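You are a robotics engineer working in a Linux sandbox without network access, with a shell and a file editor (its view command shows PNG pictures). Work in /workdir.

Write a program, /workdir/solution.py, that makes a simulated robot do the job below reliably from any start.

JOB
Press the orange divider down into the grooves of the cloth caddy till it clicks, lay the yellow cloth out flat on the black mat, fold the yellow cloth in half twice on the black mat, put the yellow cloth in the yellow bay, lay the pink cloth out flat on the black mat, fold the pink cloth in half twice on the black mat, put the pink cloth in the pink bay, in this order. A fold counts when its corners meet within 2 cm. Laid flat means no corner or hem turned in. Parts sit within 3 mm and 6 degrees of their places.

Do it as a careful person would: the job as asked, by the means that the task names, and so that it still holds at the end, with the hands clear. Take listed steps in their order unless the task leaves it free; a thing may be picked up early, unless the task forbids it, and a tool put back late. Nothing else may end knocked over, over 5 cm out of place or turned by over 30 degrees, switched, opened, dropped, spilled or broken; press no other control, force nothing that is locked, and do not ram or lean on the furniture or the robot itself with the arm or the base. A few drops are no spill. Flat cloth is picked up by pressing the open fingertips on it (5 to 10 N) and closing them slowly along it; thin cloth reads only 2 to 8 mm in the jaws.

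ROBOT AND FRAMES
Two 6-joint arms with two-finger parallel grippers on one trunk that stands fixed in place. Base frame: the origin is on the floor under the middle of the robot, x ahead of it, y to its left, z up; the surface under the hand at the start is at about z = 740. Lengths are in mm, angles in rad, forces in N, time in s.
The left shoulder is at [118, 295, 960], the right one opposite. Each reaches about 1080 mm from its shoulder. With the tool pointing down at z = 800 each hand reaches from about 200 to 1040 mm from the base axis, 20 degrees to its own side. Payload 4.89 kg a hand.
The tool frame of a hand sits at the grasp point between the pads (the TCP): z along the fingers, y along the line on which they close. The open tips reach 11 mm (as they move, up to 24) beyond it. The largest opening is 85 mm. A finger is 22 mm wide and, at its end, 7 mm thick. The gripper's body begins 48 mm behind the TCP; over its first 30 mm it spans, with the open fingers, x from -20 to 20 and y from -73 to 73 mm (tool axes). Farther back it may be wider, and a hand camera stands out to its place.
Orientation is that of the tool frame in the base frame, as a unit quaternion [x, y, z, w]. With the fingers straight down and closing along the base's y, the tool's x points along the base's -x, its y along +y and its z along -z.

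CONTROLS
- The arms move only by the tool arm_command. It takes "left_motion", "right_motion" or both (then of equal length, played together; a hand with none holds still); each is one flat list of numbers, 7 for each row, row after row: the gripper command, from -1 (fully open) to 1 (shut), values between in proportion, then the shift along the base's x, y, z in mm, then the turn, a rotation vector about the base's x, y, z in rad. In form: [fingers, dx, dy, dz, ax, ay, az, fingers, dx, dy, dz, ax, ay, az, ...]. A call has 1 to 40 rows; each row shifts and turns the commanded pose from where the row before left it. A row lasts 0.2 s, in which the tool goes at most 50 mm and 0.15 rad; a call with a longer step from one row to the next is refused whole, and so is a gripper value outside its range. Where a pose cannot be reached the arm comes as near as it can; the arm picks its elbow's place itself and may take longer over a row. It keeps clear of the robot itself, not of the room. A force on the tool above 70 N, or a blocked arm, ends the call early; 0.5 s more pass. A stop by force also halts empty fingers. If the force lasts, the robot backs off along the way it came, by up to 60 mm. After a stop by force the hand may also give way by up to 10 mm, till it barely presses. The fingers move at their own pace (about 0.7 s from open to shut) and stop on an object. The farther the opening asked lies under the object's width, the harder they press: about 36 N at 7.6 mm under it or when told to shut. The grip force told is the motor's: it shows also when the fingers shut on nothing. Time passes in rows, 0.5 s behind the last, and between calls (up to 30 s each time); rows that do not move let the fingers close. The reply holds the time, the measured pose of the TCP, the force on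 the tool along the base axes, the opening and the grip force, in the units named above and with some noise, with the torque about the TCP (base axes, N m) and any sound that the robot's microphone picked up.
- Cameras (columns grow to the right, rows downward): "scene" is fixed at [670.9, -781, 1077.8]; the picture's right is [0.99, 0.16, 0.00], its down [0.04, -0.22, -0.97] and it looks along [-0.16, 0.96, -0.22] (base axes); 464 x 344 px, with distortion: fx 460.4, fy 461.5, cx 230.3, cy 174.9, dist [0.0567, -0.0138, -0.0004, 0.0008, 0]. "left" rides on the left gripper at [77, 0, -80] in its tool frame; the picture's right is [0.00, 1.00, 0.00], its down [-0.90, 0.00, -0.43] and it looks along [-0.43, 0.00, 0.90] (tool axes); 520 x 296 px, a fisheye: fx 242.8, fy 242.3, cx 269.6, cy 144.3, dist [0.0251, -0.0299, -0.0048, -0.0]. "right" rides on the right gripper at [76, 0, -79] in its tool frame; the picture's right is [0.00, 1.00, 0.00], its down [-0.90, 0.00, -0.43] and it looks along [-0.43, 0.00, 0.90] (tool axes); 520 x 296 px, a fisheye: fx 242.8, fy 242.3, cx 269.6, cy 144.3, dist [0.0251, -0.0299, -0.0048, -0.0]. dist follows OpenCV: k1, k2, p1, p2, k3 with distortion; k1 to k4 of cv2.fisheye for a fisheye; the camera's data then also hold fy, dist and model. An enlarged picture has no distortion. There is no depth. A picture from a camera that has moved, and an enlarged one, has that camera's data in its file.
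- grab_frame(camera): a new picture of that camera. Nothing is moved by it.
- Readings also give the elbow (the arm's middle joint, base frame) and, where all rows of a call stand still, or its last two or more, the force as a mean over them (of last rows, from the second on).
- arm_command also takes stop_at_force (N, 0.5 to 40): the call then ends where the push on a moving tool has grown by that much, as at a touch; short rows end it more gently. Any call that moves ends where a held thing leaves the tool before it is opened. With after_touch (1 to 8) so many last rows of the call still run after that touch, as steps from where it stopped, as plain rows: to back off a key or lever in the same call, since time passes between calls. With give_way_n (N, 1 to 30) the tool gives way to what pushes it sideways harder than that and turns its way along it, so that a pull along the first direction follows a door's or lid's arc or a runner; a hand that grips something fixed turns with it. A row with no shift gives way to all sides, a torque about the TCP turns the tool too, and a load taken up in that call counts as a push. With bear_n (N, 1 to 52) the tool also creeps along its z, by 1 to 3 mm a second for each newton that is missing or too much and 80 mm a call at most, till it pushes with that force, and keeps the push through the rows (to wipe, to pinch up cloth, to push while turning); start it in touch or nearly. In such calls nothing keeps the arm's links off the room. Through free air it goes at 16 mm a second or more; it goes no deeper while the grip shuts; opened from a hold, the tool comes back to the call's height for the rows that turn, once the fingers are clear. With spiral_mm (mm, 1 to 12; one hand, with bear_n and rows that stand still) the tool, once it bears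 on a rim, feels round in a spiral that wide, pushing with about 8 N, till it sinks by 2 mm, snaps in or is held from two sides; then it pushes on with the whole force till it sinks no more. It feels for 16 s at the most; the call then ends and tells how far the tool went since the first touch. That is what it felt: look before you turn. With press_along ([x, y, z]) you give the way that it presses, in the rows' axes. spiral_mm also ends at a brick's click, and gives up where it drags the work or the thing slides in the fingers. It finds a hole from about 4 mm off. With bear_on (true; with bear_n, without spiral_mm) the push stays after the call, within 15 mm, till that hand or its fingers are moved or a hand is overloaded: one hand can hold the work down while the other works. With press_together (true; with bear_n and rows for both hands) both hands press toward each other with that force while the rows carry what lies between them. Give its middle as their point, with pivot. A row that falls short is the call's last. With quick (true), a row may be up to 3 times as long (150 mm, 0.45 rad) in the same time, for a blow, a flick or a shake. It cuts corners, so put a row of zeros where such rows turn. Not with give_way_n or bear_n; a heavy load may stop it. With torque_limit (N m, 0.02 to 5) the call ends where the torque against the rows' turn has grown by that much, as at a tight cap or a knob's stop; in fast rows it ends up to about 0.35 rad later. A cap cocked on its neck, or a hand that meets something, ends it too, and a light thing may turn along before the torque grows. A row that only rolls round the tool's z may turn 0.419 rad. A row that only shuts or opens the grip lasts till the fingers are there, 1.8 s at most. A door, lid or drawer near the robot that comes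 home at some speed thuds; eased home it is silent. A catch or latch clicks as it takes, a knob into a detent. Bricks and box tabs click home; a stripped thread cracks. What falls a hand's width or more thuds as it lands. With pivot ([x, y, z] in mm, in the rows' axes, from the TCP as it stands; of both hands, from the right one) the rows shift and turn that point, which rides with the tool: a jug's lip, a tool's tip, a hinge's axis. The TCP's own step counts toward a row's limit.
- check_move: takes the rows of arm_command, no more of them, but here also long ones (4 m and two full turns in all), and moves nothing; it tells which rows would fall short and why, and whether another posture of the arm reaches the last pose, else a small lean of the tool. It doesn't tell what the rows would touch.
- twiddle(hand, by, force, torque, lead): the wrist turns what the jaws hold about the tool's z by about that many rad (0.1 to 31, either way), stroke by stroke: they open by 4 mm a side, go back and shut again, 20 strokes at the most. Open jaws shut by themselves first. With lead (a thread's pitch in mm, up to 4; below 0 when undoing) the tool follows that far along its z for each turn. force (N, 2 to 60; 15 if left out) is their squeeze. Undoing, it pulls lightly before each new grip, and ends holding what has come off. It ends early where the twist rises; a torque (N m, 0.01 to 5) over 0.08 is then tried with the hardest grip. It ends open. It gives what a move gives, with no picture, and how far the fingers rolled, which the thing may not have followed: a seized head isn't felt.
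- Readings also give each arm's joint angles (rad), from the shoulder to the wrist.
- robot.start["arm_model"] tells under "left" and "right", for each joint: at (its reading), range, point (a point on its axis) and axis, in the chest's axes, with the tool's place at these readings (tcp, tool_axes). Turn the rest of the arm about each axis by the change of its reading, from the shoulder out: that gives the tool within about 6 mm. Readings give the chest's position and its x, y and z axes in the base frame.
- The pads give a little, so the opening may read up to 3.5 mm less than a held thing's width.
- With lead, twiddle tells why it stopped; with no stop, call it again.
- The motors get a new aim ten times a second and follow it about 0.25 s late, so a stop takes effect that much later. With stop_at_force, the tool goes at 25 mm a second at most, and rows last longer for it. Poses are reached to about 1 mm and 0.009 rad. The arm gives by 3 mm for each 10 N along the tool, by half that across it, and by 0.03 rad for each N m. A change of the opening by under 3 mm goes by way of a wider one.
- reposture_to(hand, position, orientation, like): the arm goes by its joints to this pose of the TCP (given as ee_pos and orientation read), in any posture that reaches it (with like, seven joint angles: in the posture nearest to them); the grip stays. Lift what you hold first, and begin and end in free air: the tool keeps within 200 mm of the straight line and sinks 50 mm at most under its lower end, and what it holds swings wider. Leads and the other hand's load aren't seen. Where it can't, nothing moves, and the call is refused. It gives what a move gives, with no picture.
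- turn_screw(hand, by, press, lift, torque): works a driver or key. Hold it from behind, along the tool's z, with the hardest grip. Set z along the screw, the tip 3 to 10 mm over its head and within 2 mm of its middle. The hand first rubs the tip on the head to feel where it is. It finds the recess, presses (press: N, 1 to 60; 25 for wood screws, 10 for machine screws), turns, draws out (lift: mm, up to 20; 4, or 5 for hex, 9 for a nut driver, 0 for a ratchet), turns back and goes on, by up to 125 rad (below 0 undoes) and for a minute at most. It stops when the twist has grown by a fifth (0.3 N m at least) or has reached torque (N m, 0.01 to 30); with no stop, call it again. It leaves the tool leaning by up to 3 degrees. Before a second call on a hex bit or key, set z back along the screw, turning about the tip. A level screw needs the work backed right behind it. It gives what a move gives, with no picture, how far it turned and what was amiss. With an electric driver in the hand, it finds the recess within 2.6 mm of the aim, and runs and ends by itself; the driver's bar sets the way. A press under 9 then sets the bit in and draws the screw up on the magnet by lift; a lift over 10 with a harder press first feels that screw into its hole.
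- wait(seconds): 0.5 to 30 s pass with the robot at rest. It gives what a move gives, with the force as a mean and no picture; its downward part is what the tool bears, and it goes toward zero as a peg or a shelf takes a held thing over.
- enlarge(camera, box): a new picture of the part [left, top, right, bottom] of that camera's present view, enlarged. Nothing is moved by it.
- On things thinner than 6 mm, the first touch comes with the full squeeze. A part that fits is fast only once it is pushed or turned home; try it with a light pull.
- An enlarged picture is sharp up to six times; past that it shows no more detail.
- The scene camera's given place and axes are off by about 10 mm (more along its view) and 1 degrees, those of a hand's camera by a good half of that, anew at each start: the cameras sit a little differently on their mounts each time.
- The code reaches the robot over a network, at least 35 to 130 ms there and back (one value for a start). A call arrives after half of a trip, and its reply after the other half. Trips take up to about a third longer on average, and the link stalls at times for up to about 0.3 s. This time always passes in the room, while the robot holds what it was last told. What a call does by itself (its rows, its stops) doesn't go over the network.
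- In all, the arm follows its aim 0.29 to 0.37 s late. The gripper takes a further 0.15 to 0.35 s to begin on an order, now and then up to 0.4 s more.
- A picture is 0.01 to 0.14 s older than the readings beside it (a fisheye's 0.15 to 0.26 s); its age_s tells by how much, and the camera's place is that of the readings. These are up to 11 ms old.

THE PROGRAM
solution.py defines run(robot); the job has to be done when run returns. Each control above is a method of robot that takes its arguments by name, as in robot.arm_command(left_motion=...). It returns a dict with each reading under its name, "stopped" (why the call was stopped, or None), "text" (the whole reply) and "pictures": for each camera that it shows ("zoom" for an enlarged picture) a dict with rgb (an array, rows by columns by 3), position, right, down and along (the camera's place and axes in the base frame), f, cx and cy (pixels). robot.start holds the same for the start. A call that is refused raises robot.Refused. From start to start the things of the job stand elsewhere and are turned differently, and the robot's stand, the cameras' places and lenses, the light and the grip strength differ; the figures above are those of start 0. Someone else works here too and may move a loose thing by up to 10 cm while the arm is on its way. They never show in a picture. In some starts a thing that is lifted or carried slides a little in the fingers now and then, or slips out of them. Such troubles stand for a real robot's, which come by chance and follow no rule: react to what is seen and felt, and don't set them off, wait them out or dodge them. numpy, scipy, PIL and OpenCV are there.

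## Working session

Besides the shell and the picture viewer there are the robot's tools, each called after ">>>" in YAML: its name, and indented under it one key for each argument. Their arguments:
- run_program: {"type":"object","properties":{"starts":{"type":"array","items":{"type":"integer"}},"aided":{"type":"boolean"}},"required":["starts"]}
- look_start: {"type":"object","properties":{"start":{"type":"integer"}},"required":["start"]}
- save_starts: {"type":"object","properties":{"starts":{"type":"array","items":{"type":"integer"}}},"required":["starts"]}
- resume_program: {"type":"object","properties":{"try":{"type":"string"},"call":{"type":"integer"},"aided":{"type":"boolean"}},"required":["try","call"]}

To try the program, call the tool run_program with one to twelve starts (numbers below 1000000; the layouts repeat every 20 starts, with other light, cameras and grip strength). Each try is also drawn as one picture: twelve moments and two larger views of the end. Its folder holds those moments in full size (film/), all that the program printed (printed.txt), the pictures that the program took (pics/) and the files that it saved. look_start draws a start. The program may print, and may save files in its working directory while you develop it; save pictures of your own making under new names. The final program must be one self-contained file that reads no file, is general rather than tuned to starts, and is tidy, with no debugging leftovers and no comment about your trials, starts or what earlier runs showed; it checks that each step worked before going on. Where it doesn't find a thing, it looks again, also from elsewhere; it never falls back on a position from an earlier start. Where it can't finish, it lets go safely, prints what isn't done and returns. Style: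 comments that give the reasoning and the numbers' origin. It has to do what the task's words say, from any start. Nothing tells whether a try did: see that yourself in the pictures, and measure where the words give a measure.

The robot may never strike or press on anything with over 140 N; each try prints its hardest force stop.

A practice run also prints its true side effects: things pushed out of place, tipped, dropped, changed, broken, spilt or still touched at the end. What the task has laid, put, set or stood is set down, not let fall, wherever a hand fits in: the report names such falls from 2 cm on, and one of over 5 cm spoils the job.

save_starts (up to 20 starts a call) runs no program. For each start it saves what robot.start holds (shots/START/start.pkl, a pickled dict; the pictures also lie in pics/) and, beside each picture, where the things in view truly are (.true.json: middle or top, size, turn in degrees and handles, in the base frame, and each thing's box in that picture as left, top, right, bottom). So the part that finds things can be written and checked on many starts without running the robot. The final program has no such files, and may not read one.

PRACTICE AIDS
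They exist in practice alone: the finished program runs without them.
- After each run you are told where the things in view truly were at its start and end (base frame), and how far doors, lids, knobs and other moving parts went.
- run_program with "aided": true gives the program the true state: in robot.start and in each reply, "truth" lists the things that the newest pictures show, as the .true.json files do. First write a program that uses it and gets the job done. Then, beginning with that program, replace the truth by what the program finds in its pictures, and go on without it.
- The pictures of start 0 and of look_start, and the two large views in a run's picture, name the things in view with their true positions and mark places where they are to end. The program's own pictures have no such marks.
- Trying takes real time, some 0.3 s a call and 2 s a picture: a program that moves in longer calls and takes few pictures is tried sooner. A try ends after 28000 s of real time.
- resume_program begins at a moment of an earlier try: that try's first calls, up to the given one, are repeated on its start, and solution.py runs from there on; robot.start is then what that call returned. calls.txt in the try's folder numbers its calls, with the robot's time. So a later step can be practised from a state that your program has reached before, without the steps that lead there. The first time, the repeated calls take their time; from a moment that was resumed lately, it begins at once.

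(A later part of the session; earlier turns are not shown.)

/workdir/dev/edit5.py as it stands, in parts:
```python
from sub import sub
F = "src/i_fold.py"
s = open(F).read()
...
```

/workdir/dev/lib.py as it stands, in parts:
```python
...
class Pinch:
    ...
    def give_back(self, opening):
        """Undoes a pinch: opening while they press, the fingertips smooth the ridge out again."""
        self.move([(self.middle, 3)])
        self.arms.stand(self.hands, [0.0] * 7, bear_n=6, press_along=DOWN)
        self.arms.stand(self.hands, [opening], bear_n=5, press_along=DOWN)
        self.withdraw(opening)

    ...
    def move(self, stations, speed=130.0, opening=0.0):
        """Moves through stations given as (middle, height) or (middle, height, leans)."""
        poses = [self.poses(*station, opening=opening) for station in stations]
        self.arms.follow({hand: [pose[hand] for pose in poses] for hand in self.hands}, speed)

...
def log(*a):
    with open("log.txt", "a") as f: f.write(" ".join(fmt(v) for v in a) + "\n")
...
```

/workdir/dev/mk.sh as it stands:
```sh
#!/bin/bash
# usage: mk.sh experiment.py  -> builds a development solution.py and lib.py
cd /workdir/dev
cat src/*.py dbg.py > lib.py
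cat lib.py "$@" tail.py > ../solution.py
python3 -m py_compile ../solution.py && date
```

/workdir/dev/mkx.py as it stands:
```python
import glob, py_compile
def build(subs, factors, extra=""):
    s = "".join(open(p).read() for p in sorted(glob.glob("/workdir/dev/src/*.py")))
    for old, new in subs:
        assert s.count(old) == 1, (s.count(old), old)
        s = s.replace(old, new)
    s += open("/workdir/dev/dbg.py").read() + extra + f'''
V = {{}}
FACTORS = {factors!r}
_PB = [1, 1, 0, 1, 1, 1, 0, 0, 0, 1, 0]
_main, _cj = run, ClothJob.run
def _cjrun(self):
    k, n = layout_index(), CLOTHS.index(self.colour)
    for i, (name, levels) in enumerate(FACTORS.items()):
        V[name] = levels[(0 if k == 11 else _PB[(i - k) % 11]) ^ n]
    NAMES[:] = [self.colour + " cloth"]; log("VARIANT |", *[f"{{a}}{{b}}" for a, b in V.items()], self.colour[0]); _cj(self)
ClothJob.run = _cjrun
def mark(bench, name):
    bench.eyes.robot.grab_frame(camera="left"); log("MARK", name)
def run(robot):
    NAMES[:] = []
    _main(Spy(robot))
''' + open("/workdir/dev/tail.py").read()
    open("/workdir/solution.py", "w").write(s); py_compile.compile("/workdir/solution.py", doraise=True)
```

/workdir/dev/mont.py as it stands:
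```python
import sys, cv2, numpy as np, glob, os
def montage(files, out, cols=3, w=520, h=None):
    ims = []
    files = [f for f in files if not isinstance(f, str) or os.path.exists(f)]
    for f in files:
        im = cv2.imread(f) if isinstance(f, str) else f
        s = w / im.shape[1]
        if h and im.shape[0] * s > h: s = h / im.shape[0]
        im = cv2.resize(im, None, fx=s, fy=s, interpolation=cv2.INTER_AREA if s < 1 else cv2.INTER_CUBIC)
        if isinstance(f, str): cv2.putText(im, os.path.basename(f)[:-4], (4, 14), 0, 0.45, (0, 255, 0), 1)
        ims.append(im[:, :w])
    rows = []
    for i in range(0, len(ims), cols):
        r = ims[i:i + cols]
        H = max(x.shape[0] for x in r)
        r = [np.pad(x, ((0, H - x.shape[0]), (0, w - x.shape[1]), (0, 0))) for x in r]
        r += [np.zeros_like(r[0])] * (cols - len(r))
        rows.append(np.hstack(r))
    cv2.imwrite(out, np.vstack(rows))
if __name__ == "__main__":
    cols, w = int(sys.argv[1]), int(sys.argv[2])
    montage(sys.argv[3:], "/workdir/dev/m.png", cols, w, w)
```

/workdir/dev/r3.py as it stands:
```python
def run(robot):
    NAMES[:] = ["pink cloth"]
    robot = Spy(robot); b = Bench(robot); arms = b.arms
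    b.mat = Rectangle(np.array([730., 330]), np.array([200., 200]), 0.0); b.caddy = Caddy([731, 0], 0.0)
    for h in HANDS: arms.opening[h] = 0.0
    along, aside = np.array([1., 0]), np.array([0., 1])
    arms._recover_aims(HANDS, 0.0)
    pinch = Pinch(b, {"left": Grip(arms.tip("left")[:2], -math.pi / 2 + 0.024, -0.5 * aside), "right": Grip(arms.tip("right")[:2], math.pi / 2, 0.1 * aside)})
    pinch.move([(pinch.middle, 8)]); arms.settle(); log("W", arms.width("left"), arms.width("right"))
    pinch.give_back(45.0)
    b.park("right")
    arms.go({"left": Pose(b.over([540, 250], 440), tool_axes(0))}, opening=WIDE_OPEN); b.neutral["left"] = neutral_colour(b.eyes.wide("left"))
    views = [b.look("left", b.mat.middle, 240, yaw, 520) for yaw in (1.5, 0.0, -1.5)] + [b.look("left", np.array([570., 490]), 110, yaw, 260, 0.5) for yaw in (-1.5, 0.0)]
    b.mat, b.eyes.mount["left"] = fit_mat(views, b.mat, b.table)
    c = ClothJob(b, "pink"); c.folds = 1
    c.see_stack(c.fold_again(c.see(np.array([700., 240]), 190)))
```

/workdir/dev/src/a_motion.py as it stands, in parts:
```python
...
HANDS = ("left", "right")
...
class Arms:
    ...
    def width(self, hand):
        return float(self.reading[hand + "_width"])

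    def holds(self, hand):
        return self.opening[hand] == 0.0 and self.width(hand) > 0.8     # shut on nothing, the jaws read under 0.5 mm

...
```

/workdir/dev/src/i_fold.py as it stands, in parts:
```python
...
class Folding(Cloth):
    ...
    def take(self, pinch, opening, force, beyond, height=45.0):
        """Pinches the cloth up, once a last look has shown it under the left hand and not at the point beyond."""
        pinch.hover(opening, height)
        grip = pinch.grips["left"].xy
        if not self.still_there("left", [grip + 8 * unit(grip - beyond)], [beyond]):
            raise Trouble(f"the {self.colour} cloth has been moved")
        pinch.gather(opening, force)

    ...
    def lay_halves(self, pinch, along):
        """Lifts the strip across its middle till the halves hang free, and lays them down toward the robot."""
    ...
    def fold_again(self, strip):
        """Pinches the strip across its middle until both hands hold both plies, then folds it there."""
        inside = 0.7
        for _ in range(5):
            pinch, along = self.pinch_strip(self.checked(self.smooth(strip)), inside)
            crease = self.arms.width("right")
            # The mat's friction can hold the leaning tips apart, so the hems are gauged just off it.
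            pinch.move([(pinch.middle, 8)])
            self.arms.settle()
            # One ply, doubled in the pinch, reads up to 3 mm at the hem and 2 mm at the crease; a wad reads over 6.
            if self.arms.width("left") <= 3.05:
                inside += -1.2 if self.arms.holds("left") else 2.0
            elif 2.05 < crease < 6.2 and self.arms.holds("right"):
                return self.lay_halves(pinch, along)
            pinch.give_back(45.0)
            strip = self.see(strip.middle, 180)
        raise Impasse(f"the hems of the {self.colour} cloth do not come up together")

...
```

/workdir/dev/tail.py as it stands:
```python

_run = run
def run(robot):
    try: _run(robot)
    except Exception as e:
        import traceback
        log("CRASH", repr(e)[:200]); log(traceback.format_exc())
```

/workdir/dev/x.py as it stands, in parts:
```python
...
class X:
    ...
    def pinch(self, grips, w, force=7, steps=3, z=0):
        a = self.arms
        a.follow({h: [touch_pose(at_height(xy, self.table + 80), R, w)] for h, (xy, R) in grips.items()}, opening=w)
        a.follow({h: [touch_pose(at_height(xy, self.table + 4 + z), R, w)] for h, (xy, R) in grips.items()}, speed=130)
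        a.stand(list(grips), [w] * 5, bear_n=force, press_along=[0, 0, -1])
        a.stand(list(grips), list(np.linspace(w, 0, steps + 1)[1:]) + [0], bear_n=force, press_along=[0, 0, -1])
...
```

>>> resume_program:
  try: "050_start556"
  call: 364
  aided: true

```text
start 556: the program ran to its end; ended at 657 s after 100 calls; force stops 0; side effects: none; picture: runs/053_start556/film.png
truly, at the start (base frame, mm): handled divider middle [670.0, -160.0, 788.0], turned -8.0 degrees; yellow cloth middle [630.0, 671.0, 755.0], its own corners [[554.0, 775.0, 747.0], [554.0, 568.0, 744.0], [705.0, 582.0, 741.0], [712.0, 776.0, 741.0]], 36% lying open; black mat top [730.0, 330.0, 740.0], turned 90.0 degrees; yellow bay top [828.0, 0.0, 744.0], turned 90.0 degrees; pink cloth middle [831.0, 671.0, 754.0], its own corners [[723.0, 769.0, 743.0], [744.0, 578.0, 741.0], [887.0, 573.0, 741.0], [900.0, 764.0, 741.0]], 37% lying open; pink bay top [632.0, 0.0, 744.0], turned 90.0 degrees; cloth caddy middle [730.0, 0.0, 760.0], turned -90.0 degrees; divider stand middle [670.0, -160.0, 751.0], turned -8.0 degrees
truly, at the end (base frame, mm): handled divider middle [731.0, 0.0, 789.0], turned 90.0 degrees; yellow cloth middle [819.0, -12.0, 749.0], its own corners [[750.0, -84.0, 745.0], [743.0, -70.0, 745.0], [744.0, -73.0, 747.0], [750.0, -83.0, 748.0]], 27% lying open; black mat top [730.0, 330.0, 740.0], turned 90.0 degrees; yellow bay top [829.0, 1.0, 744.0], turned 90.0 degrees; pink cloth middle [630.0, 250.0, 745.0], its own corners [[667.0, 333.0, 741.0], [703.0, 324.0, 741.0], [707.0, 314.0, 743.0], [687.0, 331.0, 744.0]], 27% lying open; pink bay top [633.0, 0.0, 744.0], turned 90.0 degrees; silicone spacer middle [380.0, -305.0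, 749.0], turned -90.0 degrees; cloth caddy middle [731.0, 0.0, 760.0], turned -90.0 degrees; silicone spacer middle [392.0, -355.0, 749.0], turned -90.0 degrees; carriage plate middle [540.0, -370.0, 762.0], turned -90.0 degrees; silicone spacer middle [380.0, -405.0, 749.0], turned -90.0 degrees; divider stand middle [670.0, -160.0, 751.0], turned -8.0 degrees; silicone spacer middle [392.0, -455.0, 749.0], turned -90.0 degrees; belt clamp middle [380.0, -530.0, 749.0], turned -96.0 degrees
```

```bash
cd /workdir/runs/053_start556; grep -E "^W|CRASH|TROUBLE|PINCH|RESULT|TRUE" log.txt | cut -c1-110 | uniq; grep " L n=" log.txt | head -5 | cut -c1-200; python3 ../../dev/mont.py 5 260 v/009*.png v/01*.png v/02*.png
```

```text
      TRUE pink cloth [[560, 315, 743], [564, 312, 741], [836, 324, 741], [826, 330, 743]] top 763 open 0.47 {
W 1.50 3.60
      TRUE pink cloth [[554, 323, 743], [558, 320, 741], [843, 330, 741], [834, 336, 743]] top 756 open 0.51 {
      TRUE pink cloth [[550, 324, 743], [554, 320, 741], [843, 330, 741], [834, 336, 743]] top 756 open 0.52 {
      TRUE pink cloth [[551, 320, 743], [555, 317, 741], [853, 329, 741], [845, 335, 743]] top 756 open 0.52 {
PINCH 8.6 3.3
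      TRUE pink cloth [[667, 333, 741], [703, 324, 741], [707, 314, 743], [687, 331, 744]] top 768 open 0.27 {
RESULT f2 11 [[-40, 19], [-4, 10], [-20, 17]] S44 h28 a27
      TRUE pink cloth [[667, 333, 741], [703, 324, 741], [707, 314, 743], [687, 331, 744]] top 768 open 0.27 {
RESULT fan 44
    #3 [522s real 11] L n=1 p=[704.6, 328.2, 771.1] F=[0.7, -0.3, 0.2] w=1.5 g=36.1 R n=1 p=[709.7, 185.0, 768.1] F=[-0.1, 0.5, 0.1] w=3.6 g=35.9  
    #5 [524s real 17] L n=1 p=[705.4, 328.5, 769.4] F=[-1.0, -0.5, 0.1] w=1.5 g=36.3 R n=1 p=[710.7, 185.1, 768.5] F=[-0.4, 0.3, 0.2] w=3.6 g=36.3  
    #6 [526s real 24] L n=7 p=[705.7, 328.5, 767.7] F=[-0.61, -0.41, 5.22] w=1.5 g=35.8 R n=7 p=[710.7, 185.2, 766.3] F=[-1.17, -0.44, 4.69] w=3.6 g=35.9  
    #8 [529s real 33] L n=1 p=[705.7, 328.7, 765.5] F=[0.1, 1.0, 0.6] w=45.6 g=0.1 R n=1 p=[710.2, 185.1, 763.9] F=[0.7, 0.1, 1.5] w=44.7 g=0.1  
    #10 [531s real 39] L n=1 p=[705.7, 328.7, 765.5] F=[-0.13, -0.39, 0.0] w=45.6 g=0.1 R n=1 p=[710.2, 185.1, 763.9] F=[0.24, -0.3, 1.68] w=44.7 g=0.1  
```

View /workdir/dev/m.png

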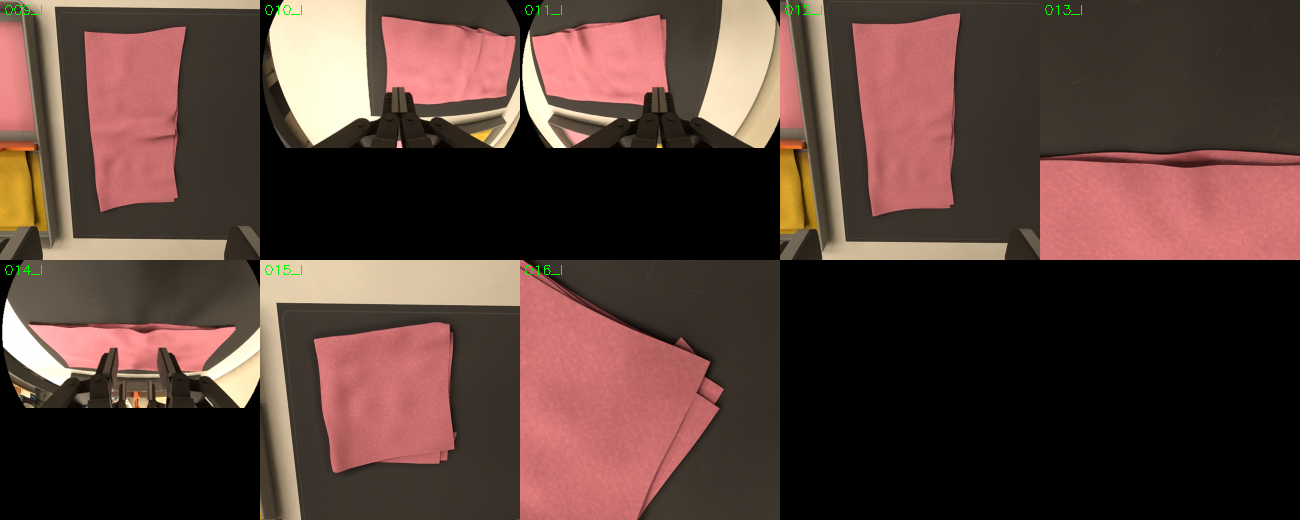

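```bash
cd /workdir/dev; grep -A8 PINCH ../runs/053_start556/log.txt | grep " L n=" | sed -E 's/F=\[[^]]*\]//g' | cut -c1-150; grep -B3 PINCH ../runs/053_start556/log.txt | grep " L n=" | cut -c1-200; python3 - <<'E'
s=open('src/i_fold.py').read()
a=s.index('            crease = self.arms.width("right")'); b=s.index('            pinch.give_back(45.0)')
s=s[:a]+'''            wad = max(self.arms.width(hand) for hand in HANDS) > 6.2
            crease = self.arms.width("right")
            # The mat's friction can hold the leaning tips apart, so the hems are gauged just off it.
            pinch.move([(pinch.middle, 8)])
            # One ply, doubled in the pinch, reads up to 3 mm at the hem and 2 mm at the crease; two read under 6.
            if self.arms.width("left") < 2.95:
                inside += -1.2 if self.arms.holds("left") else 2.0
            elif crease > 2.05 and not wad:
                return self.lay_halves(pinch, along)
'''+s[b:]
open('src/i_fold.py','w').write(s)
E
./mk.sh r3.py
```

```text
    #82 [626s real 184] L n=1 p=[705.0, 327.9, 771.9]  w=8.0 g=34.4 R n=1 p=[717.2, 187.1, 770.9]  w=3.3 g=35.8  
    #84 [629s real 193] L n=3 p=[705.3, 325.2, 821.4]  w=8.0 g=34.7 R n=3 p=[717.8, 188.2, 822.8]  w=3.3 g=35.9  
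    #85 [631s real 207] L n=10 p=[839.3, 329.8, 933.1]  w=8.0 g=34.8 R n=10 p=[845.8, 186.5, 947.2]  w=3.3 g=35.9  
    #87 [638s real 248] L n=21 p=[551.7, 319.4, 773.8]  w=2.6 g=35.3 R n=21 p=[569.0, 181.3, 776.4]  w=3.3 g=35.6  
    #88 [640s real 252] L n=1 p=[551.7, 319.4, 773.9]  w=26.0 g=0.0 R n=1 p=[569.0, 181.3, 776.4]  w=26.5 g=0.2  
    #89 [641s real 256] L n=3 p=[531.5, 331.9, 792.0]  w=26.0 g=0.1 R n=3 p=[557.1, 177.6, 803.7]  w=26.5 g=0.0  
    #80 [624s real 177] L n=1 p=[706.4, 326.4, 768.0] F=[0.2, -0.06, 6.91] w=8.6 g=35.0 R n=1 p=[716.8, 188.5, 766.4] F=[-1.04, 1.85, 6.99] w=3.3 g=36.0  
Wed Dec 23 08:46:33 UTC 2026
```

>>> resume_program:
  try: "050_start556"
  call: 364
  aided: true

```text
start 556: the program ran to its end; ended at 736 s after 159 calls; force stops 0; side effects: none; picture: runs/054_start556/film.png
truly, at the start (base frame, mm): handled divider middle [670.0, -160.0, 788.0], turned -8.0 degrees; yellow cloth middle [630.0, 671.0, 755.0], its own corners [[554.0, 775.0, 747.0], [554.0, 568.0, 744.0], [705.0, 582.0, 741.0], [712.0, 776.0, 741.0]], 36% lying open; black mat top [730.0, 330.0, 740.0], turned 90.0 degrees; yellow bay top [828.0, 0.0, 744.0], turned 90.0 degrees; pink cloth middle [831.0, 671.0, 754.0], its own corners [[723.0, 769.0, 743.0], [744.0, 578.0, 741.0], [887.0, 573.0, 741.0], [900.0, 764.0, 741.0]], 37% lying open; pink bay top [632.0, 0.0, 744.0], turned 90.0 degrees; cloth caddy middle [730.0, 0.0, 760.0], turned -90.0 degrees; divider stand middle [670.0, -160.0, 751.0], turned -8.0 degrees
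truly, at the end (base frame, mm): handled divider middle [731.0, 0.0, 789.0], turned 90.0 degrees; yellow cloth middle [819.0, -12.0, 749.0], its own corners [[750.0, -84.0, 745.0], [743.0, -70.0, 745.0], [744.0, -73.0, 747.0], [750.0, -83.0, 748.0]], 27% lying open; black mat top [730.0, 330.0, 740.0], turned 90.0 degrees; yellow bay top [829.0, 1.0, 744.0], turned 90.0 degrees; pink cloth middle [639.0, 252.0, 744.0], its own corners [[702.0, 334.0, 741.0], [711.0, 327.0, 742.0], [710.0, 323.0, 744.0], [691.0, 338.0, 746.0]], 27% lying open; pink bay top [633.0, 0.0, 744.0], turned 90.0 degrees; silicone spacer middle [380.0, -305.0, 749.0], turned -90.0 degrees; cloth caddy middle [731.0, 0.0, 760.0], turned -90.0 degrees; silicone spacer middle [392.0, -355.0, 749.0], turned -90.0 degrees; carriage plate middle [540.0, -370.0, 762.0], turned -90.0 degrees; silicone spacer middle [380.0, -405.0, 749.0], turned -90.0 degrees; divider stand middle [670.0, -160.0, 751.0], turned -8.0 degrees; silicone spacer middle [392.0, -455.0, 749.0], turned -90.0 degrees; belt clamp middle [380.0, -530.0, 749.0], turned -96.0 degrees
```

```bash
cd /workdir/runs/054_start556; grep -E "^W|CRASH|TROUBLE|PINCH|RESULT|TRUE" log.txt | cut -c1-110 | uniq; grep -A1 PINCH log.txt | grep " L n=" | sed -E 's/F=\[[^]]*\]//g' | cut -c1-150
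```

```text
      TRUE pink cloth [[560, 315, 743], [564, 312, 741], [836, 324, 741], [826, 330, 743]] top 763 open 0.47 {
W 1.50 3.60
      TRUE pink cloth [[554, 323, 743], [558, 319, 741], [844, 330, 741], [834, 336, 743]] top 756 open 0.51 {
      TRUE pink cloth [[552, 323, 743], [555, 319, 741], [844, 330, 741], [834, 336, 743]] top 756 open 0.51 {
      TRUE pink cloth [[552, 321, 743], [556, 317, 741], [854, 330, 741], [845, 336, 743]] top 756 open 0.52 {
PINCH 6.3 3.6
      TRUE pink cloth [[561, 323, 743], [563, 318, 741], [851, 332, 741], [832, 342, 743]] top 763 open 0.51 {
      TRUE pink cloth [[555, 322, 743], [557, 317, 741], [851, 332, 741], [832, 342, 743]] top 762 open 0.52 {
      TRUE pink cloth [[559, 319, 743], [561, 314, 741], [861, 331, 741], [843, 341, 743]] top 759 open 0.52 {
PINCH 3.9 3.5
      TRUE pink cloth [[702, 334, 741], [711, 327, 742], [710, 323, 744], [691, 338, 746]] top 759 open 0.27 {
RESULT f2 8 [[-8, 11], [1, 4], [-19, 15]] S24 h19 a27
      TRUE pink cloth [[702, 334, 741], [711, 327, 742], [710, 323, 744], [691, 338, 746]] top 759 open 0.27 {
RESULT fan 23
    #81 [624s real 190] L n=1 p=[704.9, 328.3, 771.9]  w=3.7 g=16.9 R n=1 p=[717.2, 187.2, 771.4]  w=3.1 g=35.7  
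    #139 [703s real 359] L n=1 p=[712.1, 327.7, 771.7]  w=3.9 g=10.4 R n=1 p=[725.6, 186.1, 771.5]  w=3.5 g=36.3  
```

```bash
cd /workdir/dev; python3 - <<'E'
s=open('src/i_fold.py').read()
a=s.index('            wad = max('); b=s.index('            pinch.give_back(45.0)')
s=s[:a]+'''            # The mat's friction can hold the tips apart, so the pinches are gauged just off it. One ply,
            # doubled, reads under 3 mm at the hem and up to 2 mm at the crease; a wad reads over 6.
            pinch.move([(pinch.middle, 8)])
            if not 2.95 < self.arms.width("left") < 6.2:
                inside += -1.2 if self.arms.holds("left") else 2.0
            elif 2.05 < self.arms.width("right") < 6.2:
                return self.lay_halves(pinch, along)
'''+s[b:]
open('src/i_fold.py','w').write(s)
E
cat > x4.py <<'E'
from mkx import build
build([
 ('        inside = 0.7\n', '        inside = V["A"]\n'),
 ('pinch.move([(end, 5), (end - 40 * aside, 5)], 40, 30.0)', 'mark(self.bench, "opened"); pinch.move([(end, V["B"]), (end - 40 * aside, V["B"])], 40, 30.0)'),
 ('self.take(pinch, 40.0, 7, hem + 12 * aside, 30)', 'self.take(pinch, 40.0, V["C"], hem + 12 * aside, 30)'),
 ('            pinch.move([(pinch.middle, 8)])\n', '            pinch.move([(pinch.middle, 8)]); log("PINCH up", *[f"{self.arms.width(h):.1f}" for h in HANDS]); mark(self.bench, "up")\n'),
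], dict(A=(0.7, -0.6), B=(5, 7), C=(7, 9)))
E
python3 x4.py
```

```text
(no output)
```

>>> run_program:
  starts: [580,581,582,583,584,585,586,587,588,589,590,591]
  aided: true

```text
start 580: the program ran to its end; ended at 625 s after 405 calls; force stops 0; side effects: none; picture: runs/055_start580/film.png
truly, at the start (base frame, mm): handled divider middle [620.0, -181.0, 788.0], turned 3.0 degrees; yellow cloth middle [630.0, 671.0, 755.0], its own corners [[554.0, 775.0, 747.0], [554.0, 568.0, 744.0], [705.0, 582.0, 741.0], [712.0, 776.0, 741.0]], 36% lying open; black mat top [730.0, 330.0, 740.0], turned 90.0 degrees; yellow bay top [828.0, 0.0, 744.0], turned 90.0 degrees; pink cloth middle [831.0, 671.0, 754.0], its own corners [[723.0, 769.0, 743.0], [744.0, 578.0, 741.0], [887.0, 573.0, 741.0], [900.0, 764.0, 741.0]], 37% lying open; pink bay top [632.0, 0.0, 744.0], turned 90.0 degrees; cloth caddy middle [730.0, 0.0, 760.0], turned -90.0 degrees; divider stand middle [620.0, -181.0, 751.0], turned 3.0 degrees; silicone spacer middle [380.0, -305.0, 749.0], turned -90.0 degrees
truly, at the end (base frame, mm): handled divider middle [730.0, 0.0, 789.0], turned 90.0 degrees; yellow cloth middle [830.0, -6.0, 749.0], its own corners [[759.0, -79.0, 745.0], [752.0, -69.0, 747.0], [751.0, -66.0, 749.0], [754.0, -75.0, 751.0]], 26% lying open; black mat top [730.0, 330.0, 740.0], turned 90.0 degrees; yellow bay top [828.0, 0.0, 744.0], turned 90.0 degrees; pink cloth middle [637.0, -7.0, 748.0], its own corners [[705.0, -80.0, 745.0], [704.0, -86.0, 745.0], [701.0, -84.0, 749.0], [706.0, -81.0, 752.0]], 26% lying open; pink bay top [632.0, 0.0, 744.0], turned 90.0 degrees; silicone spacer middle [380.0, -305.0, 749.0], turned -90.0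 degrees; silicone spacer middle [392.0, -355.0, 749.0], turned -90.0 degrees; divider stand middle [620.0, -181.0, 751.0], turned 3.0 degrees; carriage plate middle [540.0, -370.0, 762.0], turned -90.0 degrees; carriage rest middle [540.0, -370.0, 747.0], turned -90.0 degrees; silicone spacer middle [380.0, -405.0, 749.0], turned -90.0 degrees; silicone spacer middle [392.0, -455.0, 749.0], turned -90.0 degrees; belt clamp middle [380.0, -530.0, 749.0], turned -96.0 degrees; cloth caddy middle [730.0, 0.0, 760.0], turned -90.0 degrees
The job is done.

start 581: the program ran to its end; ended at 689 s after 463 calls; force stops 0; side effects: none; picture: runs/055_start581/film.png
truly, at the start (base frame, mm): handled divider middle [673.0, -190.0, 788.0], turned 20.0 degrees; yellow cloth middle [630.0, 671.0, 755.0], its own corners [[554.0, 775.0, 747.0], [554.0, 568.0, 744.0], [705.0, 582.0, 741.0], [712.0, 776.0, 741.0]], 36% lying open; black mat top [730.0, 330.0, 740.0], turned 90.0 degrees; yellow bay top [828.0, 0.0, 744.0], turned 90.0 degrees; pink cloth middle [831.0, 671.0, 754.0], its own corners [[723.0, 769.0, 743.0], [744.0, 578.0, 741.0], [887.0, 573.0, 741.0], [900.0, 764.0, 741.0]], 37% lying open; pink bay top [632.0, 0.0, 744.0], turned 90.0 degrees; cloth caddy middle [730.0, 0.0, 760.0], turned -90.0 degrees; divider stand middle [673.0, -190.0, 751.0], turned 20.0 degrees
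truly, at the end (base frame, mm): handled divider middle [730.0, 0.0, 789.0], turned 90.0 degrees; yellow cloth middle [828.0, -8.0, 748.0], its own corners [[754.0, -77.0, 745.0], [745.0, -72.0, 746.0], [748.0, -64.0, 752.0], [750.0, -70.0, 752.0]], 27% lying open; black mat top [730.0, 330.0, 740.0], turned 90.0 degrees; yellow bay top [828.0, 0.0, 744.0], turned 90.0 degrees; pink cloth middle [642.0, -3.0, 748.0], its own corners [[707.0, -88.0, 745.0], [703.0, -84.0, 748.0], [698.0, -83.0, 750.0], [705.0, -81.0, 753.0]], 27% lying open; pink bay top [632.0, 0.0, 744.0], turned 90.0 degrees; silicone spacer middle [380.0, -305.0, 749.0], turned -90.0 degrees; silicone spacer middle [392.0, -355.0, 749.0], turned -90.0 degrees; carriage plate middle [540.0, -370.0, 762.0], turned -90.0 degrees; silicone spacer middle [380.0, -405.0, 749.0], turned -90.0 degrees; divider stand middle [673.0, -190.0, 751.0], turned 20.0 degrees; silicone spacer middle [392.0, -455.0, 749.0], turned -90.0 degrees; belt clamp middle [380.0, -530.0, 749.0], turned -96.0 degrees; cloth caddy middle [730.0, 0.0, 760.0], turned -90.0 degrees
The job is done.

start 582: the program ran to its end; ended at 634 s after 410 calls; force stops 0; side effects: none; picture: runs/055_start582/film.png
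truly, at the start (base frame, mm): handled divider middle [620.0, -191.0, 788.0], turned 12.0 degrees; yellow cloth middle [630.0, 671.0, 755.0], its own corners [[554.0, 775.0, 747.0], [554.0, 568.0, 744.0], [705.0, 582.0, 741.0], [712.0, 776.0, 741.0]], 36% lying open; black mat top [730.0, 330.0, 740.0], turned 90.0 degrees; yellow bay top [828.0, 0.0, 744.0], turned 90.0 degrees; pink cloth middle [831.0, 671.0, 754.0], its own corners [[723.0, 769.0, 743.0], [744.0, 578.0, 741.0], [887.0, 573.0, 741.0], [900.0, 764.0, 741.0]], 37% lying open; pink bay top [632.0, 0.0, 744.0], turned 90.0 degrees; cloth caddy middle [730.0, 0.0, 760.0], turned -90.0 degrees; divider stand middle [620.0, -191.0, 751.0], turned 12.0 degrees
truly, at the end (base frame, mm): handled divider middle [732.0, -1.0, 789.0], turned 90.0 degrees; yellow cloth middle [823.0, 1.0, 748.0], its own corners [[760.0, -81.0, 745.0], [754.0, -72.0, 748.0], [753.0, -71.0, 752.0], [754.0, -74.0, 754.0]], 27% lying open; black mat top [730.0, 330.0, 740.0], turned 90.0 degrees; yellow bay top [830.0, -1.0, 744.0], turned 90.0 degrees; pink cloth middle [638.0, -11.0, 750.0], its own corners [[719.0, -82.0, 747.0], [714.0, -75.0, 749.0], [708.0, -76.0, 751.0], [712.0, -74.0, 752.0]], 27% lying open; pink bay top [634.0, -1.0, 744.0], turned 90.0 degrees; silicone spacer middle [380.0, -305.0, 749.0], turned -90.0 degrees; silicone spacer middle [392.0, -355.0, 749.0], turned -90.0 degrees; carriage plate middle [540.0, -370.0, 762.0], turned -90.0 degrees; divider stand middle [620.0, -191.0, 751.0], turned 12.0 degrees; carriage rest middle [540.0, -370.0, 747.0], turned -90.0 degrees; silicone spacer middle [380.0, -405.0, 749.0], turned -90.0 degrees; silicone spacer middle [392.0, -455.0, 749.0],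 turned -90.0 degrees; belt clamp middle [380.0, -530.0, 749.0], turned -96.0 degrees; cloth caddy middle [732.0, -1.0, 760.0], turned -90.0 degrees
The job is done.

start 583: the program ran to its end; ended at 644 s after 435 calls; force stops 0; side effects: none; picture: runs/055_start583/film.png
truly, at the start (base frame, mm): handled divider middle [780.0, -194.0, 788.0], turned 11.0 degrees; yellow cloth middle [630.0, 671.0, 755.0], its own corners [[554.0, 775.0, 747.0], [553.0, 568.0, 744.0], [705.0, 582.0, 741.0], [712.0, 776.0, 741.0]], 36% lying open; black mat top [730.0, 330.0, 740.0], turned 90.0 degrees; yellow bay top [828.0, 0.0, 744.0], turned 90.0 degrees; pink cloth middle [831.0, 671.0, 754.0], its own corners [[723.0, 769.0, 743.0], [744.0, 579.0, 741.0], [886.0, 574.0, 741.0], [900.0, 764.0, 741.0]], 37% lying open; pink bay top [632.0, 0.0, 744.0], turned 90.0 degrees; cloth caddy middle [730.0, 0.0, 760.0], turned -90.0 degrees
truly, at the end (base frame, mm): handled divider middle [731.0, 1.0, 789.0], turned 90.0 degrees; yellow cloth middle [821.0, -1.0, 749.0], its own corners [[746.0, -74.0, 745.0], [748.0, -67.0, 750.0], [747.0, -65.0, 752.0], [748.0, -70.0, 752.0]], 26% lying open; black mat top [730.0, 330.0, 740.0], turned 90.0 degrees; yellow bay top [829.0, 1.0, 744.0], turned 90.0 degrees; pink cloth middle [632.0, -3.0, 748.0], its own corners [[708.0, -69.0, 748.0], [708.0, -69.0, 750.0], [708.0, -69.0, 752.0], [711.0, -68.0, 754.0]], 26% lying open; pink bay top [633.0, 2.0, 744.0], turned 90.0 degrees; silicone spacer middle [380.0, -305.0, 749.0], turned -90.0 degrees; silicone spacer middle [392.0, -355.0, 749.0], turned -90.0 degrees; carriage plate middle [540.0, -370.0, 762.0], turned -90.0 degrees; carriage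 rest middle [540.0, -370.0, 747.0], turned -90.0 degrees; silicone spacer middle [380.0, -405.0, 749.0], turned -90.0 degrees; silicone spacer middle [392.0, -455.0, 749.0], turned -90.0 degrees; belt clamp middle [380.0, -530.0, 749.0], turned -96.0 degrees; divider stand middle [780.0, -194.0, 751.0], turned 11.0 degrees; cloth caddy middle [731.0, 1.0, 760.0], turned -90.0 degrees
The job is done.

start 584: the program ran to its end; ended at 802 s after 543 calls; force stops 0; side effects: none; picture: runs/055_start584/film.png
truly, at the start (base frame, mm): handled divider middle [726.0, -194.0, 788.0], turned -13.0 degrees; yellow cloth middle [630.0, 671.0, 755.0], its own corners [[554.0, 775.0, 747.0], [553.0, 568.0, 744.0], [705.0, 582.0, 741.0], [712.0, 776.0, 741.0]], 36% lying open; black mat top [730.0, 330.0, 740.0], turned 90.0 degrees; yellow bay top [828.0, 0.0, 744.0], turned 90.0 degrees; pink cloth middle [831.0, 671.0, 754.0], its own corners [[723.0, 769.0, 743.0], [744.0, 579.0, 741.0], [886.0, 574.0, 741.0], [900.0, 764.0, 741.0]], 37% lying open; pink bay top [632.0, 0.0, 744.0], turned 90.0 degrees; cloth caddy middle [730.0, 0.0, 760.0], turned -90.0 degrees
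truly, at the end (base frame, mm): handled divider middle [731.0, 2.0, 789.0], turned 90.0 degrees; yellow cloth middle [828.0, -3.0, 748.0], its own corners [[764.0, -83.0, 745.0], [756.0, -73.0, 745.0], [754.0, -70.0, 747.0], [754.0, -74.0, 751.0]], 28% lying open; black mat top [730.0, 330.0, 740.0], turned 90.0 degrees; yellow bay top [829.0, 2.0, 744.0], turned 90.0 degrees; pink cloth middle [631.0, -8.0, 748.0], its own corners [[714.0, -65.0, 746.0], [717.0, -67.0, 748.0], [710.0, -67.0, 751.0], [711.0, -65.0, 752.0]], 27% lying open; pink bay top [633.0, 2.0, 744.0], turned 90.0 degrees; silicone spacer middle [380.0, -305.0, 749.0], turned -90.0 degrees; silicone spacer middle [392.0, -355.0, 749.0], turned -90.0 degrees; carriage plate middle [540.0, -370.0, 762.0], turned -90.0 degrees; silicone spacer middle [380.0, -405.0, 749.0], turned -90.0 degrees; silicone spacer middle [392.0, -455.0, 749.0], turned -90.0 degrees; divider stand middle [726.0, -194.0, 751.0], turned -13.0 degrees; belt clamp middle [380.0, -530.0, 749.0], turned -96.0 degrees; cloth caddy middle [731.0, 2.0, 760.0], turned -90.0 degrees
The job is done.

start 585: the program ran to its end; ended at 612 s after 408 calls; force stops 0; side effects: none; picture: runs/055_start585/film.png
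truly, at the start (base frame, mm): handled divider middle [632.0, -184.0, 788.0], turned 22.0 degrees; yellow cloth middle [630.0, 671.0, 755.0], its own corners [[554.0, 775.0, 747.0], [554.0, 568.0, 744.0], [705.0, 582.0, 741.0], [712.0, 776.0, 741.0]], 36% lying open; black mat top [730.0, 330.0, 740.0], turned 90.0 degrees; yellow bay top [828.0, 0.0, 744.0], turned 90.0 degrees; pink cloth middle [831.0, 671.0, 754.0], its own corners [[723.0, 769.0, 743.0], [744.0, 578.0, 741.0], [887.0, 573.0, 741.0], [900.0, 764.0, 741.0]], 37% lying open; pink bay top [632.0, 0.0, 744.0], turned 90.0 degrees; cloth caddy middle [730.0, 0.0, 760.0], turned -90.0 degrees; divider stand middle [632.0, -184.0, 751.0], turned 22.0 degrees; silicone spacer middle [380.0, -305.0, 749.0], turned -90.0 degrees
truly, at the end (base frame, mm): handled divider middle [731.0, 0.0, 789.0], turned 90.0 degrees; yellow cloth middle [813.0, -10.0, 751.0], its own corners [[750.0, -88.0, 745.0], [740.0, -78.0, 745.0], [742.0, -80.0, 750.0], [745.0, -85.0, 749.0]], 26% lying open; black mat top [730.0, 330.0, 740.0], turned 90.0 degrees; yellow bay top [829.0, 0.0, 744.0], turned 90.0 degrees; pink cloth middle [637.0, -5.0, 749.0], its own corners [[709.0, -81.0, 750.0], [703.0, -81.0, 749.0], [700.0, -80.0, 751.0], [705.0, -78.0, 751.0]], 27% lying open; pink bay top [633.0, 0.0, 744.0], turned 90.0 degrees; silicone spacer middle [380.0, -305.0, 749.0], turned -90.0 degrees; silicone spacer middle [392.0, -355.0, 749.0], turned -90.0 degrees; carriage plate middle [540.0, -370.0, 762.0], turned -90.0 degrees; carriage rest middle [540.0, -370.0, 747.0], turned -90.0 degrees; divider stand middle [632.0, -183.0, 751.0], turned 22.0 degrees; silicone spacer middle [380.0, -405.0, 749.0], turned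 -90.0 degrees; silicone spacer middle [392.0, -455.0, 749.0], turned -90.0 degrees; belt clamp middle [380.0, -530.0, 749.0], turned -96.0 degrees; cloth caddy middle [731.0, 0.0, 760.0], turned -90.0 degrees
The job is done.

start 586: the program ran to its end; ended at 667 s after 450 calls; force stops 0; side effects: none; picture: runs/055_start586/film.png
truly, at the start (base frame, mm): handled divider middle [607.0, -171.0, 788.0], turned -6.0 degrees; yellow cloth middle [630.0, 671.0, 755.0], its own corners [[554.0, 775.0, 747.0], [554.0, 568.0, 744.0], [705.0, 582.0, 741.0], [712.0, 776.0, 741.0]], 36% lying open; black mat top [730.0, 330.0, 740.0], turned 90.0 degrees; yellow bay top [828.0, 0.0, 744.0], turned 90.0 degrees; pink cloth middle [831.0, 671.0, 754.0], its own corners [[723.0, 769.0, 743.0], [744.0, 578.0, 741.0], [887.0, 573.0, 741.0], [900.0, 764.0, 741.0]], 37% lying open; pink bay top [632.0, 0.0, 744.0], turned 90.0 degrees; cloth caddy middle [730.0, 0.0, 760.0], turned -90.0 degrees; divider stand middle [607.0, -171.0, 751.0], turned -6.0 degrees; silicone spacer middle [380.0, -305.0, 749.0], turned -90.0 degrees
truly, at the end (base frame, mm): handled divider middle [731.0, 0.0, 789.0], turned 90.0 degrees; yellow cloth middle [825.0, -11.0, 749.0], its own corners [[743.0, -75.0, 745.0], [740.0, -65.0, 748.0], [744.0, -65.0, 751.0], [747.0, -75.0, 751.0]], 27% lying open; black mat top [730.0, 330.0, 740.0], turned 90.0 degrees; yellow bay top [829.0, 0.0, 744.0], turned 90.0 degrees; pink cloth middle [642.0, -5.0, 748.0], its own corners [[714.0, -81.0, 750.0], [706.0, -85.0, 747.0], [700.0, -83.0, 748.0], [705.0, -80.0, 751.0]], 27% lying open; pink bay top [633.0, 0.0, 744.0], turned 90.0 degrees; silicone spacer middle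 [380.0, -305.0, 749.0], turned -90.0 degrees; silicone spacer middle [392.0, -355.0, 749.0], turned -90.0 degrees; divider stand middle [607.0, -171.0, 751.0], turned -6.0 degrees; carriage plate middle [540.0, -370.0, 762.0], turned -90.0 degrees; carriage rest middle [540.0, -370.0, 747.0], turned -90.0 degrees; silicone spacer middle [380.0, -405.0, 749.0], turned -90.0 degrees; silicone spacer middle [392.0, -455.0, 749.0], turned -90.0 degrees; belt clamp middle [380.0, -530.0, 749.0], turned -96.0 degrees; cloth caddy middle [731.0, 0.0, 760.0], turned -90.0 degrees
The job is done.

start 587: the program ran to its end; ended at 629 s after 393 calls; force stops 0; side effects: none; picture: runs/055_start587/film.png
truly, at the start (base frame, mm): handled divider middle [612.0, -170.0, 788.0], turned 1.0 degrees; yellow cloth middle [630.0, 671.0, 755.0], its own corners [[554.0, 775.0, 747.0], [554.0, 568.0, 744.0], [705.0, 582.0, 741.0], [712.0, 776.0, 741.0]], 36% lying open; black mat top [730.0, 330.0, 740.0], turned 90.0 degrees; yellow bay top [828.0, 0.0, 744.0], turned 90.0 degrees; pink cloth middle [831.0, 671.0, 754.0], its own corners [[723.0, 769.0, 743.0], [744.0, 578.0, 741.0], [887.0, 573.0, 741.0], [900.0, 764.0, 741.0]], 37% lying open; pink bay top [632.0, 0.0, 744.0], turned 90.0 degrees; cloth caddy middle [730.0, 0.0, 760.0], turned -90.0 degrees; divider stand middle [612.0, -170.0, 751.0], turned 1.0 degrees; silicone spacer middle [380.0, -305.0, 749.0], turned -90.0 degrees; carriage plate middle [540.0, -370.0, 762.0], turned -90.0 degrees
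truly, at the end (base frame, mm): handled divider middle [731.0, 1.0, 789.0], turned 90.0 degrees; yellow cloth middle [822.0, -4.0, 749.0], its own corners [[757.0, -78.0, 745.0], [749.0, -62.0, 745.0], [749.0, -70.0, 749.0], [751.0, -78.0, 752.0]], 27% lying open; black mat top [730.0, 330.0, 740.0], turned 90.0 degrees; yellow bay top [829.0, 1.0, 744.0], turned 90.0 degrees; pink cloth middle [634.0, -4.0, 748.0], its own corners [[710.0, -72.0, 748.0], [705.0, -77.0, 748.0], [705.0, -76.0, 749.0], [708.0, -70.0, 754.0]], 27% lying open; pink bay top [633.0, 1.0, 744.0], turned 90.0 degrees; silicone spacer middle [380.0, -305.0, 749.0], turned -90.0 degrees; silicone spacer middle [392.0, -355.0, 749.0], turned -90.0 degrees; divider stand middle [612.0, -170.0, 751.0], turned 1.0 degrees; carriage plate middle [540.0, -370.0, 762.0], turned -90.0 degrees; carriage rest middle [540.0, -370.0, 747.0], turned -90.0 degrees; silicone spacer middle [380.0, -405.0, 749.0], turned -90.0 degrees; silicone spacer middle [392.0, -455.0, 749.0], turned -90.0 degrees; belt clamp middle [380.0, -530.0, 749.0], turned -96.0 degrees; cloth caddy middle [731.0, 1.0, 760.0], turned -90.0 degrees
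The job is done.

start 588: the program ran to its end; ended at 678 s after 437 calls; force stops 0; side effects: none; picture: runs/055_start588/film.png
truly, at the start (base frame, mm): handled divider middle [648.0, -204.0, 788.0], turned -6.0 degrees; yellow cloth middle [630.0, 671.0, 755.0], its own corners [[554.0, 775.0, 747.0], [554.0, 568.0, 744.0], [705.0, 582.0, 741.0], [712.0, 776.0, 741.0]], 36% lying open; black mat top [730.0, 330.0, 740.0], turned 90.0 degrees; yellow bay top [828.0, 0.0, 744.0], turned 90.0 degrees; pink cloth middle [831.0, 671.0, 754.0], its own corners [[723.0, 769.0, 743.0], [744.0, 578.0, 741.0], [887.0, 573.0, 741.0], [900.0, 764.0, 741.0]], 37% lying open; pink bay top [632.0, 0.0, 744.0], turned 90.0 degrees; cloth caddy middle [730.0, 0.0, 760.0], turned -90.0 degrees; divider stand middle [648.0, -204.0, 751.0], turned -6.0 degrees; silicone spacer middle [380.0, -305.0, 749.0], turned -90.0 degrees
truly, at the end (base frame, mm): handled divider middle [733.0, 1.0, 789.0], turned 90.0 degrees; yellow cloth middle [835.0, 2.0, 748.0], its own corners [[759.0, -67.0, 747.0], [757.0, -64.0, 747.0], [757.0, -59.0, 749.0], [758.0, -64.0, 752.0]], 26% lying open; black mat top [730.0, 330.0, 740.0], turned 90.0 degrees; yellow bay top [831.0, 2.0, 744.0], turned 90.0 degrees; pink cloth middle [639.0, 0.0, 748.0], its own corners [[707.0, -78.0, 745.0], [707.0, -74.0, 747.0], [705.0, -72.0, 749.0], [711.0, -73.0, 750.0]], 27% lying open; pink bay top [635.0, 1.0, 744.0], turned 90.0 degrees; silicone spacer middle [380.0, -305.0, 749.0], turned -90.0 degrees; silicone spacer middle [392.0, -355.0, 749.0], turned -90.0 degrees; carriage plate middle [540.0, -370.0, 762.0], turned -90.0 degrees; silicone spacer middle [380.0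, -405.0, 749.0], turned -90.0 degrees; divider stand middle [648.0, -204.0, 751.0], turned -6.0 degrees; silicone spacer middle [392.0, -455.0, 749.0], turned -90.0 degrees; belt clamp middle [380.0, -530.0, 749.0], turned -96.0 degrees; cloth caddy middle [733.0, 1.0, 760.0], turned -90.0 degrees
The job is done.

start 589: the program ran to its end; ended at 668 s after 457 calls; force stops 0; side effects: none; picture: runs/055_start589/film.png
truly, at the start (base frame, mm): handled divider middle [644.0, -168.0, 788.0], turned -18.0 degrees; yellow cloth middle [630.0, 671.0, 755.0], its own corners [[554.0, 775.0, 747.0], [554.0, 568.0, 744.0], [705.0, 582.0, 741.0], [712.0, 776.0, 741.0]], 36% lying open; black mat top [730.0, 330.0, 740.0], turned 90.0 degrees; yellow bay top [828.0, 0.0, 744.0], turned 90.0 degrees; pink cloth middle [831.0, 671.0, 754.0], its own corners [[723.0, 769.0, 743.0], [744.0, 578.0, 741.0], [887.0, 573.0, 741.0], [900.0, 764.0, 741.0]], 37% lying open; pink bay top [632.0, 0.0, 744.0], turned 90.0 degrees; cloth caddy middle [730.0, 0.0, 760.0], turned -90.0 degrees; divider stand middle [644.0, -168.0, 751.0], turned -18.0 degrees; silicone spacer middle [380.0, -305.0, 749.0], turned -90.0 degrees; carriage plate middle [540.0, -370.0, 762.0], turned -90.0 degrees
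truly, at the end (base frame, mm): handled divider middle [731.0, -1.0, 789.0], turned 90.0 degrees; yellow cloth middle [819.0, -2.0, 749.0], its own corners [[742.0, -72.0, 745.0], [751.0, -74.0, 754.0], [749.0, -70.0, 755.0], [752.0, -74.0, 756.0]], 27% lying open; black mat top [730.0, 330.0, 740.0], turned 90.0 degrees; yellow bay top [829.0, -1.0, 744.0], turned 90.0 degrees; pink cloth middle [633.0, -15.0, 752.0], its own corners [[713.0, -76.0, 748.0], [706.0, -82.0, 746.0], [708.0, -79.0, 751.0], [714.0, -75.0, 751.0]], 25% lying open; pink bay top [633.0, -1.0, 744.0], turned 90.0 degrees; silicone spacer middle [380.0, -305.0, 749.0], turned -90.0 degrees; silicone spacer middle [392.0, -355.0, 749.0], turned -90.0 degrees; carriage plate middle [540.0, -370.0, 762.0], turned -90.0 degrees; carriage rest middle [540.0, -370.0, 747.0], turned -90.0 degrees; silicone spacer middle [380.0, -405.0, 749.0], turned -90.0 degrees; divider stand middle [644.0, -168.0, 751.0], turned -18.0 degrees; silicone spacer middle [392.0, -455.0, 749.0], turned -90.0 degrees; belt clamp middle [380.0, -530.0, 749.0], turned -96.0 degrees; cloth caddy middle [731.0, -1.0, 760.0], turned -90.0 degrees
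The job is done.

start 590: the program ran to its end; ended at 637 s after 419 calls; force stops 0; side effects: none; picture: runs/055_start590/film.png
truly, at the start (base frame, mm): handled divider middle [707.0, -206.0, 788.0], turned -4.0 degrees; yellow cloth middle [630.0, 671.0, 755.0], its own corners [[554.0, 775.0, 747.0], [554.0, 568.0, 744.0], [705.0, 582.0, 741.0], [712.0, 776.0, 741.0]], 36% lying open; black mat top [730.0, 330.0, 740.0], turned 90.0 degrees; yellow bay top [828.0, 0.0, 744.0], turned 90.0 degrees; pink cloth middle [831.0, 671.0, 754.0], its own corners [[723.0, 769.0, 743.0], [744.0, 578.0, 741.0], [887.0, 573.0, 741.0], [900.0, 764.0, 741.0]], 37% lying open; pink bay top [632.0, 0.0, 744.0], turned 90.0 degrees; cloth caddy middle [730.0, 0.0, 760.0], turned -90.0 degrees; divider stand middle [707.0, -206.0, 751.0], turned -4.0 degrees
truly, at the end (base frame, mm): handled divider middle [731.0, 0.0, 789.0], turned 90.0 degrees; yellow cloth middle [830.0, -3.0, 749.0], its own corners [[751.0, -65.0, 745.0], [748.0, -63.0, 748.0], [750.0, -59.0, 751.0], [752.0, -67.0, 751.0]], 27% lying open; black mat top [730.0, 330.0, 740.0], turned 90.0 degrees; yellow bay top [829.0, 0.0, 744.0], turned 90.0 degrees; pink cloth middle [635.0, -5.0, 748.0], its own corners [[707.0, -79.0, 747.0], [704.0, -79.0, 748.0], [700.0, -78.0, 750.0], [707.0, -77.0, 752.0]], 26% lying open; pink bay top [633.0, 0.0, 744.0], turned 90.0 degrees; silicone spacer middle [380.0, -305.0, 749.0], turned -90.0 degrees; silicone spacer middle [392.0, -355.0, 749.0], turned -90.0 degrees; carriage plate middle [540.0, -370.0, 762.0], turned -90.0 degrees; carriage rest middle [540.0, -370.0, 747.0], turned -90.0 degrees; silicone spacer middle [380.0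, -405.0, 749.0], turned -90.0 degrees; silicone spacer middle [392.0, -455.0, 749.0], turned -90.0 degrees; divider stand middle [707.0, -207.0, 751.0], turned -4.0 degrees; belt clamp middle [380.0, -530.0, 749.0], turned -96.0 degrees; cloth caddy middle [731.0, 0.0, 760.0], turned -90.0 degrees
The job is done.

start 591: the program ran to its end; ended at 727 s after 469 calls; force stops 0; side effects: none; picture: runs/055_start591/film.png
truly, at the start (base frame, mm): handled divider middle [750.0, -177.0, 788.0], turned -26.0 degrees; yellow cloth middle [630.0, 671.0, 755.0], its own corners [[554.0, 775.0, 747.0], [554.0, 568.0, 744.0], [705.0, 582.0, 741.0], [712.0, 776.0, 741.0]], 36% lying open; black mat top [730.0, 330.0, 740.0], turned 90.0 degrees; yellow bay top [828.0, 0.0, 744.0], turned 90.0 degrees; pink cloth middle [831.0, 671.0, 754.0], its own corners [[723.0, 769.0, 743.0], [744.0, 578.0, 741.0], [887.0, 573.0, 741.0], [900.0, 764.0, 741.0]], 37% lying open; pink bay top [632.0, 0.0, 744.0], turned 90.0 degrees; cloth caddy middle [730.0, 0.0, 760.0], turned -90.0 degrees
truly, at the end (base frame, mm): handled divider middle [731.0, -1.0, 789.0], turned 90.0 degrees; yellow cloth middle [822.0, -6.0, 748.0], its own corners [[749.0, -76.0, 745.0], [745.0, -76.0, 748.0], [745.0, -68.0, 751.0], [750.0, -74.0, 756.0]], 27% lying open; black mat top [730.0, 330.0, 740.0], turned 90.0 degrees; yellow bay top [829.0, -1.0, 744.0], turned 90.0 degrees; pink cloth middle [627.0, -5.0, 748.0], its own corners [[706.0, -69.0, 748.0], [706.0, -71.0, 750.0], [702.0, -72.0, 752.0], [704.0, -69.0, 753.0]], 27% lying open; pink bay top [633.0, 0.0, 744.0], turned 90.0 degrees; silicone spacer middle [380.0, -305.0, 749.0], turned -90.0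 degrees; silicone spacer middle [392.0, -355.0, 749.0], turned -90.0 degrees; carriage plate middle [540.0, -370.0, 762.0], turned -90.0 degrees; carriage rest middle [540.0, -370.0, 747.0], turned -90.0 degrees; silicone spacer middle [380.0, -405.0, 749.0], turned -90.0 degrees; silicone spacer middle [392.0, -455.0, 749.0], turned -90.0 degrees; divider stand middle [750.0, -176.0, 751.0], turned -26.0 degrees; belt clamp middle [380.0, -530.0, 749.0], turned -96.0 degrees; cloth caddy middle [731.0, -1.0, 760.0], turned -90.0 degrees
The job is done.
```

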